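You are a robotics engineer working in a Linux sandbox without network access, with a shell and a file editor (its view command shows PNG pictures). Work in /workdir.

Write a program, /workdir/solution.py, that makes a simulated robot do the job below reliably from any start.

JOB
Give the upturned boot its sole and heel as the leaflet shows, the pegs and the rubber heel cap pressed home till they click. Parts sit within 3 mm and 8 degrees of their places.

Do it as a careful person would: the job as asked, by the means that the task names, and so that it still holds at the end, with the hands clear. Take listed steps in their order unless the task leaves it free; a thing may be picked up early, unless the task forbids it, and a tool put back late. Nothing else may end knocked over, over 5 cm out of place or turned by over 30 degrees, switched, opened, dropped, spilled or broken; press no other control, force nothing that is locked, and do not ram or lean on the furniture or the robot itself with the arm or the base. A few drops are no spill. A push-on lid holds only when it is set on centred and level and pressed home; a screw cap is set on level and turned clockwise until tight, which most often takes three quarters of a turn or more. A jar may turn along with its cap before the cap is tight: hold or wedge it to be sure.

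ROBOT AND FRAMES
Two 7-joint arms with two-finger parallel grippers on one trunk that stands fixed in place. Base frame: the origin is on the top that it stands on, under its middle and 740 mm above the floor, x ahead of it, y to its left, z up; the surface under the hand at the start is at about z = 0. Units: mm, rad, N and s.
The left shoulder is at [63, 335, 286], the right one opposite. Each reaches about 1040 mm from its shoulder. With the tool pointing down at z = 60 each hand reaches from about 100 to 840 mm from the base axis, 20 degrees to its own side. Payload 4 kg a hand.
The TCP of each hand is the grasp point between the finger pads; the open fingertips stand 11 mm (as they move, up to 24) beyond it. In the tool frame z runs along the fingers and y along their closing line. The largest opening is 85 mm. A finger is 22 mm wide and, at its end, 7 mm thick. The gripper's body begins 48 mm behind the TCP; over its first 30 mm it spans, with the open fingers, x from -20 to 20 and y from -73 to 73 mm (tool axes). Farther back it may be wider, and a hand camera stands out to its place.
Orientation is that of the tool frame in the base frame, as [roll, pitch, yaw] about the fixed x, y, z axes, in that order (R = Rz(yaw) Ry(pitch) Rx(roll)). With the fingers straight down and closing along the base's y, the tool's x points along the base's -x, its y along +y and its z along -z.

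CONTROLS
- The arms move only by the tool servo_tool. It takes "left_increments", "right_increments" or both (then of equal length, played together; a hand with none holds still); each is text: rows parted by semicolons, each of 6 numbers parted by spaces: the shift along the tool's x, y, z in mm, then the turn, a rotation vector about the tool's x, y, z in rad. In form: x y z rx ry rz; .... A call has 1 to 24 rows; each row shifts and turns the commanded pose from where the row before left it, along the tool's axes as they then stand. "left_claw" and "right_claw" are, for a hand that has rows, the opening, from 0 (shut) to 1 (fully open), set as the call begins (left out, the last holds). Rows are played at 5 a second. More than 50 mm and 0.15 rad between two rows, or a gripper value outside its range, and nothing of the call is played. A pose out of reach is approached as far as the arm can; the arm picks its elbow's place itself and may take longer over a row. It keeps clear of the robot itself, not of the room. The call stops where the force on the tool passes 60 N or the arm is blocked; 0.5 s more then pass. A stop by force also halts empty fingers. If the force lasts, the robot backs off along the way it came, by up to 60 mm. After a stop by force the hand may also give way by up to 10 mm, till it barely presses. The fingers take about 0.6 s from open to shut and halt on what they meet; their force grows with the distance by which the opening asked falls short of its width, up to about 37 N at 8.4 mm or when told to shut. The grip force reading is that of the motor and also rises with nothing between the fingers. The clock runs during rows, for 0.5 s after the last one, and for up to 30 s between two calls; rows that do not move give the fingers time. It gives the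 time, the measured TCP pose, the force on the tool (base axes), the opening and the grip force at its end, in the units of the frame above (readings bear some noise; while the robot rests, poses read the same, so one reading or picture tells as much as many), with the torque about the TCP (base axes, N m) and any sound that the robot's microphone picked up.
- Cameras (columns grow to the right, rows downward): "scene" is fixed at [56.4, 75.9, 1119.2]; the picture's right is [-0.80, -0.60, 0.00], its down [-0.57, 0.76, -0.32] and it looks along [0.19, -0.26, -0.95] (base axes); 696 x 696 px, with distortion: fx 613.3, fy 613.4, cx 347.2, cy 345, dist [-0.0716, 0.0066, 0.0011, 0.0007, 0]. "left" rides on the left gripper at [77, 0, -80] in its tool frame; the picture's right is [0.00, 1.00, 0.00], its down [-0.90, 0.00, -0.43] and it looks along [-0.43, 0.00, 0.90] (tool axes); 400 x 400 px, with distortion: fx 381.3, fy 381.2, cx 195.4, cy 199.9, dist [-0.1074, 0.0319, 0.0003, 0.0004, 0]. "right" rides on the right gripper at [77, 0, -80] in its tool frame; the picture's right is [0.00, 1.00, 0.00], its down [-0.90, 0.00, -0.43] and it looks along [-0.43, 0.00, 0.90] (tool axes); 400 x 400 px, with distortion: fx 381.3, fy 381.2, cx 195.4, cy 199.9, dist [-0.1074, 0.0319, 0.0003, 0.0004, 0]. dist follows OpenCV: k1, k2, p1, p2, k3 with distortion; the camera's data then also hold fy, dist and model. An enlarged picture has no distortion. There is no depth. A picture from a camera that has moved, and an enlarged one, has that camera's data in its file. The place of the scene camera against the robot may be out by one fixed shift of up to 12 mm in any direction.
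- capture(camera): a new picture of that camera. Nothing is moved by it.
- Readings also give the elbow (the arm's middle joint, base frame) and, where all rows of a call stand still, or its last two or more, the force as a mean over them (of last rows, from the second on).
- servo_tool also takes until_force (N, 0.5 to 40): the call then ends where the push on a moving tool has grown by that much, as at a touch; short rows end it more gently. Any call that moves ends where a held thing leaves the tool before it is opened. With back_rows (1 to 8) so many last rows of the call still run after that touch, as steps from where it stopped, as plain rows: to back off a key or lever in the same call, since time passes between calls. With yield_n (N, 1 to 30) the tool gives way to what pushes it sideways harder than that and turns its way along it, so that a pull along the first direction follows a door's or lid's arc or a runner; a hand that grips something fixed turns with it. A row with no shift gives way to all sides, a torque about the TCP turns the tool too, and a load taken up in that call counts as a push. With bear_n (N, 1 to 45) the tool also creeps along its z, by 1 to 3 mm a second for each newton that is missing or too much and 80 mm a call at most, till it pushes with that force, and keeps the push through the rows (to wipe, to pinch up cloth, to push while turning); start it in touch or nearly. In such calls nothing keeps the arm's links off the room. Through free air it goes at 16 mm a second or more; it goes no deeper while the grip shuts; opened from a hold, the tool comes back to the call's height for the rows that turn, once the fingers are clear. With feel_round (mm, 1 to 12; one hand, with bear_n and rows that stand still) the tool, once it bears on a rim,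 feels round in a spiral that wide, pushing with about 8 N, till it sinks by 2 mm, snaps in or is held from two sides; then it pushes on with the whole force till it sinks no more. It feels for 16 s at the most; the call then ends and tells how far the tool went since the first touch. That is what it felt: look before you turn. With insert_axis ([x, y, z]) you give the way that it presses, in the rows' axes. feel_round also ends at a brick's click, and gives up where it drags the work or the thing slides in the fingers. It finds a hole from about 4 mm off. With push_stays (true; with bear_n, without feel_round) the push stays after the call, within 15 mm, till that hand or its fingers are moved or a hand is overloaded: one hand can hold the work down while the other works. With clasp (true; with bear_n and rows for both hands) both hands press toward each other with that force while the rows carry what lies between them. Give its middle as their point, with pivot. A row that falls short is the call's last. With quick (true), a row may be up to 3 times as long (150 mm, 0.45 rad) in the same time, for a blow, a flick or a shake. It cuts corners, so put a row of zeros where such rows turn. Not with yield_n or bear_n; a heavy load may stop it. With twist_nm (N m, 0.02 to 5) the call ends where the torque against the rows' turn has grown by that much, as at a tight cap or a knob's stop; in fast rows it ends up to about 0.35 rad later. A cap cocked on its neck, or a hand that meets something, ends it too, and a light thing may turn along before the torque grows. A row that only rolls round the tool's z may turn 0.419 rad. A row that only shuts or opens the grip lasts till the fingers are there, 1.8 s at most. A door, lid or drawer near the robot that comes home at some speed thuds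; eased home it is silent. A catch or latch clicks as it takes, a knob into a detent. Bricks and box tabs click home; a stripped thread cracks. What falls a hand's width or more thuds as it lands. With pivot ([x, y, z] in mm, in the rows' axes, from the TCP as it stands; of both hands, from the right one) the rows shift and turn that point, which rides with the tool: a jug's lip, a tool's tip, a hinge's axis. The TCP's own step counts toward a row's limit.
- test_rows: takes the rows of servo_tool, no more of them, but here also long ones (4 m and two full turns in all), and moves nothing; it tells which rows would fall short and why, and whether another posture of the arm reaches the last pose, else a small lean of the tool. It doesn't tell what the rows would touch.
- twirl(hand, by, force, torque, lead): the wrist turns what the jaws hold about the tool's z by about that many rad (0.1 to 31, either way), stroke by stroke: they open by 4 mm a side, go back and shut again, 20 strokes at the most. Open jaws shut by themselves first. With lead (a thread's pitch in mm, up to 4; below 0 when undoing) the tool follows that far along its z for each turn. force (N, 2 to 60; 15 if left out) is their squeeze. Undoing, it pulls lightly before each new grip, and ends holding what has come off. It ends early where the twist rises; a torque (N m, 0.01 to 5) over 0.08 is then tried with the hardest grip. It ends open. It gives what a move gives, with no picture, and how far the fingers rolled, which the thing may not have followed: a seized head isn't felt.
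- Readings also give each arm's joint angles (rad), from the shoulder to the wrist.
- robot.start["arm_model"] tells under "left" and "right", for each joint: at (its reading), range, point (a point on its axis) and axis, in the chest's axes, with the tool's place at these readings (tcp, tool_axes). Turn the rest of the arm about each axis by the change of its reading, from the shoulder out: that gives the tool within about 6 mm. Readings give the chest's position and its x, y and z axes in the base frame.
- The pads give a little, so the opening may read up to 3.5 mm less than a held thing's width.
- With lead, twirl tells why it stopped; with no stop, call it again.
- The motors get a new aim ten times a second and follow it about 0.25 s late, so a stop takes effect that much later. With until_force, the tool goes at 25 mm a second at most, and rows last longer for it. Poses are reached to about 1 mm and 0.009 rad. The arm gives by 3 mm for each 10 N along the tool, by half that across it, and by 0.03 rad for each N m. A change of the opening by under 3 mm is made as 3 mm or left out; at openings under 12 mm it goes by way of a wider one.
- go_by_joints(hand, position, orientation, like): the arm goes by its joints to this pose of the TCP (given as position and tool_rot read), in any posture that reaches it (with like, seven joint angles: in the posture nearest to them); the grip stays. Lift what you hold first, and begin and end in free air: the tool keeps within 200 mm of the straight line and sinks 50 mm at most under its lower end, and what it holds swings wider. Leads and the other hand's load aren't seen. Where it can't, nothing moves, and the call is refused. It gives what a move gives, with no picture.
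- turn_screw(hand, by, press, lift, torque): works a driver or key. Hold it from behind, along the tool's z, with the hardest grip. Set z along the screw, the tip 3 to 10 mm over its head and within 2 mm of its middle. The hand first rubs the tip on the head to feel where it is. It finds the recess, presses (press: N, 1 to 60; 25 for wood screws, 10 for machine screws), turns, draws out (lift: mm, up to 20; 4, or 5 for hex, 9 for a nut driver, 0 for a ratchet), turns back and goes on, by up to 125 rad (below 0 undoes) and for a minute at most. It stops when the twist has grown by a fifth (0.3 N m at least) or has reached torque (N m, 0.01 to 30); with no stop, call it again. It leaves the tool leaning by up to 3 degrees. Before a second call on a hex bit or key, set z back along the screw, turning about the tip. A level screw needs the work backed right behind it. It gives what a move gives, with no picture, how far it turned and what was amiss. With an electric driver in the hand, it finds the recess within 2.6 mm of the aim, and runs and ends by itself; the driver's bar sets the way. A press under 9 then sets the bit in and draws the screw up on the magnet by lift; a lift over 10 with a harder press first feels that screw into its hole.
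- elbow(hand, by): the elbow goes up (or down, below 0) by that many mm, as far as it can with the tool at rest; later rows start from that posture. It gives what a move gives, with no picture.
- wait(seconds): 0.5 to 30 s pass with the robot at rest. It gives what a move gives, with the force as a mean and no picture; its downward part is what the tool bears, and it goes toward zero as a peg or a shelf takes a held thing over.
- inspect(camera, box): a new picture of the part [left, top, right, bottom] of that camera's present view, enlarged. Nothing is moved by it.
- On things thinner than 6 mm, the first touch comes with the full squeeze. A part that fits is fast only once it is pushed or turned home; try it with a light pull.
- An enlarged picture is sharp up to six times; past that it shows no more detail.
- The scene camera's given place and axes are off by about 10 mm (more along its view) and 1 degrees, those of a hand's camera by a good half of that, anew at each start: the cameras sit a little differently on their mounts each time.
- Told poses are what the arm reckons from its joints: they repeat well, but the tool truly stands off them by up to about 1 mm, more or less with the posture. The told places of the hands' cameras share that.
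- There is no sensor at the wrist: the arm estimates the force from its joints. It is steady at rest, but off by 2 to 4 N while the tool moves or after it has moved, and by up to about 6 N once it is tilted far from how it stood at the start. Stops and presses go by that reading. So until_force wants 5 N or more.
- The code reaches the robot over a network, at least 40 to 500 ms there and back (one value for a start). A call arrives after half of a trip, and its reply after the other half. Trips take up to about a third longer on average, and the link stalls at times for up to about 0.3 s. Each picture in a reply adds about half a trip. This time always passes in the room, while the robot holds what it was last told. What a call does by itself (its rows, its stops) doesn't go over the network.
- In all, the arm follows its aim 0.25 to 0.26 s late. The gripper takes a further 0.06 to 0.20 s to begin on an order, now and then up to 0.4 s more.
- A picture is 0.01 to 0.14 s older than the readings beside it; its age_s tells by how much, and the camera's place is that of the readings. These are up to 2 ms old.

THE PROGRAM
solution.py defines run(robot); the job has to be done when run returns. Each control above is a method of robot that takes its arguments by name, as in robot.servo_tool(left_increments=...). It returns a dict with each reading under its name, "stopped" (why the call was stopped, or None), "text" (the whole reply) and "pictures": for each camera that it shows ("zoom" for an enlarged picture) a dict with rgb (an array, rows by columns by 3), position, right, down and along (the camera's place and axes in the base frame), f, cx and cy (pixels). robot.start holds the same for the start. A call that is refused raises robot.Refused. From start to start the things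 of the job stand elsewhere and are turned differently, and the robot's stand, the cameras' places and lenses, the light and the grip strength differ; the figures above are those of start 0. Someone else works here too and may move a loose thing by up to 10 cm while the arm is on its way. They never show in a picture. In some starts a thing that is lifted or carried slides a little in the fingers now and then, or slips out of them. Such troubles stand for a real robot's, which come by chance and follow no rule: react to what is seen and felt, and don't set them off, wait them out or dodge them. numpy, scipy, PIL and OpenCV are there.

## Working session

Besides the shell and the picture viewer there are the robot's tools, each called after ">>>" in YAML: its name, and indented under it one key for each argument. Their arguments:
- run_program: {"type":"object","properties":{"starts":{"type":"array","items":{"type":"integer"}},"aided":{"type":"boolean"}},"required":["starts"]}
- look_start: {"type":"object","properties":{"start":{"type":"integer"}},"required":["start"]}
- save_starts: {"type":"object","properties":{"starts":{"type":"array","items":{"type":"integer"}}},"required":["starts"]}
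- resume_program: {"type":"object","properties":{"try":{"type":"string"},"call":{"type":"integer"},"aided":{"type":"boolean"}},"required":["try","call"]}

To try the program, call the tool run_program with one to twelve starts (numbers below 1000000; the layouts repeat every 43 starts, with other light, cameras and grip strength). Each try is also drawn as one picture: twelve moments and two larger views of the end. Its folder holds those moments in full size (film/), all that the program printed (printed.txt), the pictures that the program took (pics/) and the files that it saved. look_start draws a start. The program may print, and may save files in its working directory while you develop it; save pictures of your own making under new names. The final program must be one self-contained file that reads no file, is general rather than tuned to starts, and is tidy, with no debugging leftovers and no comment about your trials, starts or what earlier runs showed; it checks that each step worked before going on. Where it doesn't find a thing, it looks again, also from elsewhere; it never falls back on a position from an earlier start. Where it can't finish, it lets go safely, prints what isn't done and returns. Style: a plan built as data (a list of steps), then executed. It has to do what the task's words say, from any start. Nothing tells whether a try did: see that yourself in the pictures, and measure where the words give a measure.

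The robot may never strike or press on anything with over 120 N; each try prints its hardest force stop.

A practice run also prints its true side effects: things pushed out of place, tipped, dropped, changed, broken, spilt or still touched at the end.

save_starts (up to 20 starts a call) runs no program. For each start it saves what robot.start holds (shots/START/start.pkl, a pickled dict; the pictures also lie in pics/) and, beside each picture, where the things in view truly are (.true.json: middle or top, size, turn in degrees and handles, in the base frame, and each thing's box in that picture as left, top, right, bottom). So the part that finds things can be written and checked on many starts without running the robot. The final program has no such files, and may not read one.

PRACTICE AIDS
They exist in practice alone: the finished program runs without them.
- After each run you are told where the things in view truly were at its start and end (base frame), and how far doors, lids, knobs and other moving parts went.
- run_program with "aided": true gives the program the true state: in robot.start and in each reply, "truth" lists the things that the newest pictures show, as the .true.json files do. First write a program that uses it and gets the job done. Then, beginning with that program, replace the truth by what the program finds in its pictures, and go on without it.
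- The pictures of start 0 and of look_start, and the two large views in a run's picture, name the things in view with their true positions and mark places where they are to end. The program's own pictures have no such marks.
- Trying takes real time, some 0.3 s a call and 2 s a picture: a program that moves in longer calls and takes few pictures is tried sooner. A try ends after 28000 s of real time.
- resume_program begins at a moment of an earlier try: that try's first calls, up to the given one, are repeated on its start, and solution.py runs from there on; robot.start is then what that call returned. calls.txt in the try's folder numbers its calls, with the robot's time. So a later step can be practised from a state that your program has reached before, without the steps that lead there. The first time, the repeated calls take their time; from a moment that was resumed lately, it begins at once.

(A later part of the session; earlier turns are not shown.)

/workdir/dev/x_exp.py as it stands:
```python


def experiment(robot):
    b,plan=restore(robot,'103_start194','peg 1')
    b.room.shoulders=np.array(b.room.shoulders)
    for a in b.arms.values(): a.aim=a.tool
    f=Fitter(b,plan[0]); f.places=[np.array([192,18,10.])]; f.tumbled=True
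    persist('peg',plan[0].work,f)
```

>>> run_program:
  starts: [192,248,197,198,199,200,201,202,203,204,206,207]

```text
start 192: the program ran to its end; ended at 662 s after 305 calls; force stops 0; side effects: none; picture: runs/107_start192/film.png
truly, at the start (base frame, mm): leather midsole middle [368.0, 288.0, 23.0], turned -86.0 degrees; rubber outsole middle [204.0, 40.0, 10.0], turned 18.0 degrees; brown heel lift middle [446.0, -355.0, 19.0], turned -102.0 degrees; cream heel lift middle [479.0, -189.0, 19.0], turned -102.0 degrees; red heel lift middle [462.0, -272.0, 19.0], turned -102.0 degrees; steel shank middle [382.0, -170.0, 19.0], turned -102.0 degrees; cork filler middle [365.0, -253.0, 19.0], turned -102.0 degrees; beech peg middle [240.0, -86.0, 21.0], turned -96.0 degrees; beech peg middle [236.0, -126.0, 21.0], turned -96.0 degrees; beech peg middle [232.0, -166.0, 21.0], turned -96.0 degrees; rubber heel cap middle [347.0, -336.0, 21.0], turned -102.0 degrees; leaflet middle [646.0, 70.0, 133.0], turned -89.0 degrees; heel board middle [409.0, -262.0, 9.0], turned -102.0 degrees
truly, at the end (base frame, mm): leather midsole middle [318.0, 47.0, 150.0], turned -90.0 degrees; rubber outsole middle [318.0, 46.0, 154.0], turned -90.0 degrees; brown heel lift middle [317.0, 115.0, 154.0], turned -90.0 degrees; cream heel lift middle [317.0, 114.0, 159.0], turned -90.0 degrees; red heel lift middle [317.0, 114.0, 163.0], turned -90.0 degrees; beech peg middle [305.0, 104.0, 152.0], turned -135.0 degrees; beech peg middle [329.0, 104.0, 152.0], turned -60.0 degrees; rubber heel cap middle [317.0, 113.0, 170.0], turned -90.0 degrees; sole board middle [294.0, 311.0, 14.0], turned -93.0 degrees; peg block middle [236.0, -126.0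, 8.0], turned -96.0 degrees; leaflet middle [646.0, 70.0, 133.0], turned -89.0 degrees
rubber outsole: it yields, and has to be taken by its middle @421 | The sole and the heel are fitted. @662

start 248: the program ran to its end; ended at 978 s after 389 calls; force stops 0; side effects: none; picture: runs/107_start248/film.png
truly, at the start (base frame, mm): leather midsole middle [195.0, 142.0, 9.0], turned -131.0 degrees; rubber outsole middle [-137.0, 183.0, 18.0], turned 46.0 degrees; brown heel lift middle [494.0, -118.0, 19.0], turned -51.0 degrees; cream heel lift middle [387.0, 14.0, 19.0], turned -51.0 degrees; red heel lift middle [441.0, -53.0, 19.0], turned -51.0 degrees; steel shank middle [310.0, -50.0, 19.0], turned -51.0 degrees; cork filler middle [364.0, -116.0, 19.0], turned -51.0 degrees; beech peg middle [139.0, -99.0, 21.0], turned -44.0 degrees; beech peg middle [168.0, -127.0, 21.0], turned -44.0 degrees; beech peg middle [197.0, -155.0, 21.0], turned -44.0 degrees; rubber heel cap middle [416.0, -182.0, 21.0], turned -51.0 degrees; heel board middle [399.0, -87.0, 9.0], turned -51.0 degrees
truly, at the end (base frame, mm): leather midsole middle [121.0, 45.0, 150.0], turned -45.0 degrees; rubber outsole middle [119.0, 44.0, 154.0], turned -46.0 degrees; brown heel lift middle [72.0, 93.0, 154.0], turned -46.0 degrees; cream heel lift middle [72.0, 92.0, 159.0], turned -46.0 degrees; red heel lift middle [72.0, 93.0, 163.0], turned -46.0 degrees; beech peg middle [71.0, 77.0, 152.0], turned -75.0 degrees; beech peg middle [88.0, 94.0, 152.0], turned -6.0 degrees; beech peg middle [64.0, 101.0, 152.0], turned -18.0 degrees; rubber heel cap middle [73.0, 92.0, 170.0], turned -45.0 degrees; leaflet middle [263.0, 358.0, 133.0], turned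 -44.0 degrees; sole board middle [-126.0, 202.0, 14.0], turned -31.0 degrees; peg block middle [168.0, -127.0, 8.0], turned -44.0 degrees
peg 1: probe [-1.4  0. ] @201 | peg 2: probe [1.4 0. ] @247 | peg 3: probe [ 0.7 -1.2] @300 | steel shank: settle True @359 | cork filler: settle True @420 | refused @556x4 | rubber outsole: the left arm has no free way @598 | rubber outsole: it yields, and has to be taken by its middle @655 | rubber outsole: the left arm stop: LEFT; the commanded pose is n @692 | red heel lift: probe [-1.4  0. ] @908 | The sole and the heel are fitted. @978

start 197: the program ran to its end; ended at 789 s after 336 calls; force stops 0; side effects: none; picture: runs/107_start197/film.png
truly, at the start (base frame, mm): leather midsole middle [492.0, 392.0, 12.0], turned 146.0 degrees; rubber outsole middle [226.0, 302.0, 6.0], turned -94.0 degrees; brown heel lift middle [477.0, -296.0, 19.0], turned -93.0 degrees; cream heel lift middle [485.0, -127.0, 19.0], turned -93.0 degrees; red heel lift middle [481.0, -212.0, 19.0], turned -93.0 degrees; steel shank middle [386.0, -123.0, 19.0], turned -93.0 degrees; cork filler middle [382.0, -208.0, 19.0], turned -93.0 degrees; rubber heel cap middle [377.0, -293.0, 21.0], turned -93.0 degrees; heel board middle [427.0, -210.0, 9.0], turned -93.0 degrees; leaflet middle [641.0, 67.0, 133.0], turned -90.0 degrees; peg block middle [205.0, -69.0, 8.0], turned -70.0 degrees
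truly, at the end (base frame, mm): leather midsole middle [318.0, 47.0, 150.0], turned -90.0 degrees; rubber outsole middle [318.0, 47.0, 154.0], turned -90.0 degrees; brown heel lift middle [317.0, 115.0, 154.0], turned -89.0 degrees; cream heel lift middle [317.0, 115.0, 159.0], turned -90.0 degrees; red heel lift middle [317.0, 115.0, 163.0], turned -90.0 degrees; beech peg middle [329.0, 104.0, 152.0], turned -105.0 degrees; beech peg middle [317.0, 126.0, 152.0], turned -75.0 degrees; rubber heel cap middle [317.0, 113.0, 170.0], turned -90.0 degrees; peg block middle [205.0, -69.0, 8.0], turned -70.0 degrees; sole board middle [412.0, 305.0, 14.0], turned -95.0 degrees; leaflet middle [641.0, 67.0, 133.0], turned -90.0 degrees; heel board middle [427.0, -210.0, 9.0], turned -93.0 degrees
steel shank: the right arm stop: LEFT; the commanded pose is now @318 | rubber outsole: it yields, and has to be taken by its middle @552 | The sole and the heel are fitted. @788

start 198: the program ran to its end; ended at 727 s after 315 calls; force stops 0; side effects: none; picture: runs/107_start198/film.png
truly, at the start (base frame, mm): leather midsole middle [270.0, 381.0, 18.0], turned -140.0 degrees; rubber outsole middle [128.0, 27.0, 6.0], turned 72.0 degrees; brown heel lift middle [432.0, -345.0, 19.0], turned -91.0 degrees; cream heel lift middle [435.0, -176.0, 19.0], turned -91.0 degrees; red heel lift middle [434.0, -261.0, 19.0], turned -91.0 degrees; steel shank middle [336.0, -175.0, 19.0], turned -91.0 degrees; cork filler middle [334.0, -260.0, 19.0], turned -91.0 degrees; beech peg middle [200.0, -152.0, 21.0], turned -87.0 degrees; beech peg middle [202.0, -192.0, 21.0], turned -87.0 degrees; beech peg middle [204.0, -232.0, 21.0], turned -87.0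 degrees; rubber heel cap middle [332.0, -345.0, 21.0], turned -91.0 degrees; leaflet middle [593.0, 53.0, 133.0], turned -91.0 degrees; heel board middle [379.0, -261.0, 9.0], turned -91.0 degrees
truly, at the end (base frame, mm): leather midsole middle [268.0, 47.0, 150.0], turned -90.0 degrees; rubber outsole middle [268.0, 46.0, 154.0], turned -90.0 degrees; brown heel lift middle [266.0, 115.0, 154.0], turned -90.0 degrees; cream heel lift middle [266.0, 115.0, 159.0], turned -90.0 degrees; red heel lift middle [267.0, 114.0, 163.0], turned -90.0 degrees; beech peg middle [279.0, 104.0, 152.0], turned -60.0 degrees; rubber heel cap middle [267.0, 113.0, 170.0], turned -90.0 degrees; leaflet middle [593.0, 53.0, 133.0], turned -91.0 degrees; sole board middle [339.0, 359.0, 14.0], turned -83.0 degrees; peg block middle [203.0, -191.0, 8.0], turned -87.0 degrees
rubber outsole: it yields, and has to be taken by its middle @474 | The sole and the heel are fitted. @727

start 199: the program ran to its end; ended at 610 s after 319 calls; force stops 0; side effects: none; picture: runs/107_start199/film.png
truly, at the start (base frame, mm): leather midsole middle [339.0, 218.0, 21.0], turned 82.0 degrees; rubber outsole middle [160.0, 10.0, 10.0], turned -61.0 degrees; brown heel lift middle [389.0, -352.0, 19.0], turned -92.0 degrees; cream heel lift middle [395.0, -183.0, 19.0], turned -92.0 degrees; red heel lift middle [392.0, -268.0, 19.0], turned -92.0 degrees; steel shank middle [296.0, -180.0, 19.0], turned -92.0 degrees; cork filler middle [293.0, -265.0, 19.0], turned -92.0 degrees; beech peg middle [100.0, -152.0, 21.0], turned -87.0 degrees; beech peg middle [102.0, -192.0, 21.0], turned -87.0 degrees; beech peg middle [104.0, -232.0, 21.0], turned -87.0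 degrees; rubber heel cap middle [289.0, -349.0, 21.0], turned -92.0 degrees; leaflet middle [587.0, 71.0, 133.0], turned -89.0 degrees; heel board middle [337.0, -267.0, 9.0], turned -92.0 degrees; spindle middle [346.0, -856.0, 24.0], turned -90.0 degrees
truly, at the end (base frame, mm): leather midsole middle [267.0, -3.0, 150.0], turned -90.0 degrees; rubber outsole middle [267.0, -3.0, 154.0], turned -90.0 degrees; brown heel lift middle [267.0, 65.0, 154.0], turned -90.0 degrees; cream heel lift middle [267.0, 65.0, 159.0], turned -90.0 degrees; red heel lift middle [267.0, 64.0, 163.0], turned -90.0 degrees; beech peg middle [255.0, 54.0, 152.0], turned -105.0 degrees; beech peg middle [279.0, 54.0, 152.0], turned -105.0 degrees; beech peg middle [267.0, 76.0, 152.0], turned 104.0 degrees; rubber heel cap middle [267.0, 63.0, 170.0], turned -90.0 degrees; sole board middle [283.0, 296.0, 14.0], turned -112.0 degrees; leaflet middle [587.0, 71.0, 133.0], turned -89.0 degrees; peg block middle [102.0, -192.0, 8.0], turned -88.0 degrees; heel board middle [337.0, -267.0, 9.0], turned -92.0 degrees
refused @248 | rubber outsole: it yields, and has to be taken by its middle @419 | The sole and the heel are fitted. @610

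start 200: the program ran to its end; ended at 812 s after 393 calls; force stops 0; side effects: none; picture: runs/107_start200/film.png
truly, at the start (base frame, mm): leather midsole middle [462.0, 302.0, 14.0], turned -116.0 degrees; rubber outsole middle [282.0, 387.0, 15.0], turned -132.0 degrees; brown heel lift middle [459.0, -352.0, 19.0], turned -86.0 degrees; cream heel lift middle [446.0, -183.0, 19.0], turned -86.0 degrees; red heel lift middle [453.0, -268.0, 19.0], turned -86.0 degrees; steel shank middle [347.0, -192.0, 19.0], turned -86.0 degrees; cork filler middle [353.0, -276.0, 19.0], turned -86.0 degrees; beech peg middle [238.0, -123.0, 21.0], turned -127.0 degrees; beech peg middle [214.0, -154.0, 21.0], turned -127.0 degrees; beech peg middle [189.0, -186.0, 21.0], turned -127.0 degrees; rubber heel cap middle [359.0, -361.0, 21.0], turned -86.0 degrees; heel board middle [398.0, -273.0, 9.0], turned -86.0 degrees; leaflet middle [642.0, 120.0, 133.0], turned -91.0 degrees
truly, at the end (base frame, mm): leather midsole middle [318.0, 47.0, 150.0], turned -90.0 degrees; rubber outsole middle [318.0, 47.0, 154.0], turned -90.0 degrees; brown heel lift middle [317.0, 115.0, 154.0], turned -89.0 degrees; cream heel lift middle [317.0, 114.0, 159.0], turned -89.0 degrees; red heel lift middle [317.0, 114.0, 163.0], turned -89.0 degrees; beech peg middle [305.0, 104.0, 152.0], turned -75.0 degrees; beech peg middle [329.0, 104.0, 152.0], turned -104.0 degrees; beech peg middle [317.0, 126.0, 152.0], turned -75.0 degrees; rubber heel cap middle [317.0, 113.0, 170.0], turned -90.0 degrees; sole board middle [359.0, 312.0, 14.0], turned -118.0 degrees; leaflet middle [642.0, 120.0, 133.0], turned -91.0 degrees; peg block middle [214.0, -154.0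, 8.0], turned -127.0 degrees
leather midsole: the left arm stop: LEFT; the commanded pose is  @384 | leather midsole: the left hand stop in row 5: LEFT; the commande @418 | rubber outsole: it yields, and has to be taken by its middle @493x2 | rubber outsole: the left hand stop in row 6: LEFT; the commanded @516 | The sole and the heel are fitted. @811

start 201: the program ran to its end; ended at 661 s after 309 calls; force stops 0; side effects: none; picture: runs/107_start201/film.png
truly, at the start (base frame, mm): leather midsole middle [431.0, 35.0, 11.0], turned -136.0 degrees; rubber outsole middle [225.0, 233.0, 11.0], turned 135.0 degrees; brown heel lift middle [455.0, -331.0, 19.0], turned -91.0 degrees; cream heel lift middle [459.0, -162.0, 19.0], turned -91.0 degrees; red heel lift middle [457.0, -247.0, 19.0], turned -91.0 degrees; steel shank middle [359.0, -160.0, 19.0], turned -91.0 degrees; cork filler middle [357.0, -245.0, 19.0], turned -91.0 degrees; rubber heel cap middle [355.0, -330.0, 21.0], turned -91.0 degrees; leaflet middle [641.0, 78.0, 133.0], turned -88.0 degrees; heel board middle [402.0, -246.0, 9.0], turned -91.0 degrees
truly, at the end (base frame, mm): leather midsole middle [318.0, 47.0, 150.0], turned -90.0 degrees; rubber outsole middle [318.0, 46.0, 154.0], turned -90.0 degrees; brown heel lift middle [317.0, 115.0, 154.0], turned -89.0 degrees; cream heel lift middle [317.0, 114.0, 159.0], turned -89.0 degrees; red heel lift middle [317.0, 113.0, 163.0], turned -89.0 degrees; beech peg middle [329.0, 104.0, 152.0], turned -165.0 degrees; beech peg middle [317.0, 126.0, 152.0], turned -105.0 degrees; rubber heel cap middle [317.0, 113.0, 170.0], turned -90.0 degrees; sole board middle [356.0, 313.0, 14.0], turned -91.0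 degrees; leaflet middle [641.0, 78.0, 133.0], turned -88.0 degrees; peg block middle [122.0, -138.0, 8.0], turned -124.0 degrees
peg 3: probe [-1.4  0. ] @271 | rubber outsole: it yields, and has to be taken by its middle @434 | The sole and the heel are fitted. @661

start 202: the program ran to its end; ended at 649 s after 317 calls; force stops 0; side effects: none; picture: runs/107_start202/film.png
truly, at the start (base frame, mm): leather midsole middle [226.0, 191.0, 5.0], turned 93.0 degrees; rubber outsole middle [423.0, 249.0, 11.0], turned -173.0 degrees; brown heel lift middle [446.0, -218.0, 19.0], turned -96.0 degrees; cream heel lift middle [464.0, -49.0, 19.0], turned -96.0 degrees; red heel lift middle [455.0, -134.0, 19.0], turned -96.0 degrees; steel shank middle [365.0, -39.0, 19.0], turned -96.0 degrees; cork filler middle [356.0, -124.0, 19.0], turned -96.0 degrees; beech peg middle [219.0, -81.0, 21.0], turned -76.0 degrees; beech peg middle [229.0, -120.0, 21.0], turned -76.0 degrees; beech peg middle [238.0, -159.0, 21.0], turned -76.0 degrees; rubber heel cap middle [346.0, -208.0, 21.0], turned -96.0 degrees; leaflet middle [641.0, 265.0, 133.0], turned -92.0 degrees; heel board middle [401.0, -129.0, 9.0], turned -96.0 degrees; peg block middle [229.0, -120.0, 8.0], turned -76.0 degrees; sole board middle [377.0, 417.0, 14.0], turned -90.0 degrees
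truly, at the end (base frame, mm): leather midsole middle [318.0, 146.0, 150.0], turned -90.0 degrees; rubber outsole middle [318.0, 146.0, 154.0], turned -90.0 degrees; brown heel lift middle [317.0, 215.0, 154.0], turned -90.0 degrees; cream heel lift middle [317.0, 214.0, 159.0], turned -89.0 degrees; red heel lift middle [317.0, 214.0, 163.0], turned -89.0 degrees; beech peg middle [305.0, 204.0, 152.0], turned -75.0 degrees; beech peg middle [329.0, 204.0, 152.0], turned -75.0 degrees; beech peg middle [317.0, 226.0, 152.0], turned -30.0 degrees; rubber heel cap middle [317.0, 213.0, 170.0], turned -90.0 degrees; sole board middle [377.0, 417.0, 14.0], turned -90.0 degrees; leaflet middle [641.0, 265.0, 133.0], turned -92.0 degrees; peg block middle [229.0, -120.0, 8.0], turned -76.0 degrees
cork filler: settle True @343 | leather midsole: set_down @364 | The sole and the heel are fitted. @648

start 203: the program ran to its end; ended at 806 s after 363 calls; force stops 0; side effects: none; picture: runs/107_start203/film.png
truly, at the start (base frame, mm): leather midsole middle [357.0, 354.0, 22.0], turned -83.0 degrees; rubber outsole middle [194.0, 203.0, 9.0], turned -9.0 degrees; brown heel lift middle [450.0, -334.0, 19.0], turned -97.0 degrees; cream heel lift middle [469.0, -165.0, 19.0], turned -97.0 degrees; red heel lift middle [459.0, -250.0, 19.0], turned -97.0 degrees; steel shank middle [370.0, -155.0, 19.0], turned -97.0 degrees; cork filler middle [360.0, -239.0, 19.0], turned -97.0 degrees; beech peg middle [166.0, -56.0, 21.0], turned -107.0 degrees; beech peg middle [155.0, -94.0, 21.0], turned -107.0 degrees; beech peg middle [143.0, -133.0, 21.0], turned -107.0 degrees; rubber heel cap middle [350.0, -323.0, 21.0], turned -97.0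 degrees; leaflet middle [633.0, 58.0, 133.0], turned -90.0 degrees; heel board middle [405.0, -245.0, 9.0], turned -97.0 degrees
truly, at the end (base frame, mm): leather midsole middle [318.0, 46.0, 150.0], turned -90.0 degrees; rubber outsole middle [318.0, 46.0, 154.0], turned -90.0 degrees; brown heel lift middle [316.0, 115.0, 154.0], turned -90.0 degrees; cream heel lift middle [317.0, 115.0, 159.0], turned -90.0 degrees; red heel lift middle [317.0, 115.0, 163.0], turned -90.0 degrees; beech peg middle [329.0, 104.0, 152.0], turned -61.0 degrees; beech peg middle [317.0, 126.0, 152.0], turned -117.0 degrees; rubber heel cap middle [317.0, 113.0, 170.0], turned -90.0 degrees; sole board middle [285.0, 318.0, 14.0], turned -71.0 degrees; leaflet middle [633.0, 58.0, 133.0], turned -90.0 degrees; peg block middle [155.0, -94.0, 8.0], turned -107.0 degrees
peg 2: probe [-1.4  0. ] @344 | peg 3: probe [-1.4  0. ] @389 | rubber outsole: it yields, and has to be taken by its middle @577 | The sole and the heel are fitted. @805

start 204: the program ran to its end; ended at 592 s after 307 calls; force stops 0; side effects: none; picture: runs/107_start204/film.png
truly, at the start (base frame, mm): leather midsole middle [326.0, 346.0, 15.0], turned 26.0 degrees; rubber outsole middle [138.0, 64.0, 6.0], turned -112.0 degrees; brown heel lift middle [399.0, -366.0, 19.0], turned -87.0 degrees; cream heel lift middle [390.0, -197.0, 19.0], turned -87.0 degrees; red heel lift middle [394.0, -282.0, 19.0], turned -87.0 degrees; steel shank middle [290.0, -204.0, 19.0], turned -87.0 degrees; cork filler middle [295.0, -289.0, 19.0], turned -87.0 degrees; beech peg middle [58.0, -130.0, 21.0], turned -59.0 degrees; beech peg middle [78.0, -164.0, 21.0], turned -59.0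 degrees; beech peg middle [99.0, -198.0, 21.0], turned -59.0 degrees; rubber heel cap middle [300.0, -373.0, 21.0], turned -87.0 degrees; leaflet middle [573.0, -38.0, 133.0], turned -90.0 degrees; heel board middle [340.0, -286.0, 9.0], turned -87.0 degrees
truly, at the end (base frame, mm): leather midsole middle [268.0, -3.0, 150.0], turned -90.0 degrees; rubber outsole middle [268.0, -3.0, 154.0], turned -90.0 degrees; brown heel lift middle [267.0, 65.0, 154.0], turned -91.0 degrees; cream heel lift middle [267.0, 64.0, 159.0], turned -91.0 degrees; red heel lift middle [267.0, 64.0, 163.0], turned -91.0 degrees; beech peg middle [279.0, 54.0, 152.0], turned -89.0 degrees; beech peg middle [267.0, 76.0, 152.0], turned -135.0 degrees; rubber heel cap middle [267.0, 63.0, 170.0], turned -90.0 degrees; leaflet middle [573.0, -38.0, 133.0], turned -90.0 degrees; sole board middle [317.0, 311.0, 14.0], turned -92.0 degrees; peg block middle [78.0, -163.0, 8.0], turned -59.0 degrees
rubber outsole: it yields, and has to be taken by its middle @393 | The sole and the heel are fitted. @591

start 206: the program ran to its end; ended at 829 s after 427 calls; force stops 0; side effects: none; picture: runs/107_start206/film.png
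truly, at the start (base frame, mm): leather midsole middle [416.0, 461.0, 13.0], turned 104.0 degrees; rubber outsole middle [203.0, 446.0, 14.0], turned -157.0 degrees; brown heel lift middle [479.0, -247.0, 19.0], turned -93.0 degrees; cream heel lift middle [487.0, -78.0, 19.0], turned -93.0 degrees; red heel lift middle [483.0, -163.0, 19.0], turned -93.0 degrees; steel shank middle [387.0, -74.0, 19.0], turned -93.0 degrees; cork filler middle [384.0, -159.0, 19.0], turned -93.0 degrees; rubber heel cap middle [379.0, -244.0, 21.0], turned -93.0 degrees; leaflet middle [595.0, 206.0, 133.0], turned -89.0 degrees; heel board middle [429.0, -161.0, 9.0], turned -93.0 degrees
truly, at the end (base frame, mm): leather midsole middle [318.0, 146.0, 150.0], turned -90.0 degrees; rubber outsole middle [318.0, 146.0, 154.0], turned -90.0 degrees; brown heel lift middle [317.0, 215.0, 154.0], turned -90.0 degrees; cream heel lift middle [317.0, 215.0, 159.0], turned -90.0 degrees; red heel lift middle [318.0, 214.0, 163.0], turned -90.0 degrees; beech peg middle [305.0, 204.0, 152.0], turned -91.0 degrees; beech peg middle [329.0, 204.0, 152.0], turned -90.0 degrees; beech peg middle [317.0, 226.0, 152.0], turned -60.0 degrees; rubber heel cap middle [317.0, 213.0, 170.0], turned -90.0 degrees; leaflet middle [595.0, 206.0, 133.0], turned -89.0 degrees; sole board middle [320.0, 421.0, 14.0], turned -109.0 degrees; peg block middle [175.0, -46.0, 8.0], turned -71.0 degrees
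peg 1: press @166 | rubber outsole: it yields, and has to be taken by its middle @420x2 | rubber outsole: the left hand stop in row 4: LEFT; the commanded @442 | rubber outsole: the fingers met something on their way down @462x2 | rubber outsole: the left hand stop in row 5: LEFT; the commanded @484 | rubber outsole: drag_out @492 | rubber outsole: no hand could take it where it lay @507 | rubber outsole: the left hand stop in row 3: LEFT; the commanded @527 | The sole and the heel are fitted. @829

start 207: the program ran to its end; ended at 652 s after 305 calls; force stops 0; side effects: none; picture: runs/107_start207/film.png
truly, at the start (base frame, mm): leather midsole middle [425.0, 125.0, 9.0], turned -143.0 degrees; rubber outsole middle [253.0, 222.0, 9.0], turned 76.0 degrees; brown heel lift middle [474.0, -327.0, 19.0], turned -85.0 degrees; cream heel lift middle [458.0, -158.0, 19.0], turned -85.0 degrees; red heel lift middle [466.0, -243.0, 19.0], turned -85.0 degrees; steel shank middle [359.0, -169.0, 19.0], turned -85.0 degrees; cork filler middle [367.0, -254.0, 19.0], turned -85.0 degrees; rubber heel cap middle [374.0, -338.0, 21.0], turned -85.0 degrees; leaflet middle [639.0, 72.0, 133.0], turned -91.0 degrees; heel board middle [412.0, -249.0, 9.0], turned -85.0 degrees
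truly, at the end (base frame, mm): leather midsole middle [318.0, 47.0, 150.0], turned -90.0 degrees; rubber outsole middle [317.0, 47.0, 154.0], turned -90.0 degrees; brown heel lift middle [316.0, 115.0, 154.0], turned -90.0 degrees; cream heel lift middle [317.0, 114.0, 159.0], turned -90.0 degrees; red heel lift middle [317.0, 114.0, 163.0], turned -90.0 degrees; beech peg middle [329.0, 104.0, 152.0], turned -165.0 degrees; beech peg middle [317.0, 126.0, 152.0], turned -120.0 degrees; rubber heel cap middle [317.0, 113.0, 170.0], turned -90.0 degrees; sole board middle [377.0, 317.0, 14.0], turned -90.0 degrees; leaflet middle [639.0, 72.0, 133.0], turned -91.0 degrees; peg block middle [118.0, -88.0, 8.0], turned -113.0 degrees
rubber outsole: it yields, and has to be taken by its middle @432 | The sole and the heel are fitted. @651
```

```bash
cd /workdir; ls; cat build.sh; wc -l dev/p*.py dev/x_*.py
```

```text
__pycache__
build.sh
dev
log.txt
pics
runs
shots
solution.py
start0
tmp_montage.py
#!/bin/sh
# build.sh [final|exp]
cd /workdir
case "$1" in
final) cat dev/p[0-8]_*.py > solution.py;;
drop) cat dev/p[0-8]_*.py dev/x_drop.py dev/x_debug.py > solution.py;;
exp) cat dev/p[0-8]_*.py dev/x_exp.py dev/x_debug.py > solution.py;;
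*) cat dev/p[0-8]_*.py dev/x_debug.py > solution.py;;
esac
python3 -m py_compile solution.py && wc -l solution.py
   101 dev/p1_geometry.py
   139 dev/p2_shapes.py
   284 dev/p3_vision.py
   401 dev/p4_motion.py
   153 dev/p5_job.py
   176 dev/p6_parts.py
   679 dev/p7_steps.py
    54 dev/p8_run.py
   125 dev/x_debug.py
    77 dev/x_drop.py
     8 dev/x_exp.py
  2197 total
```

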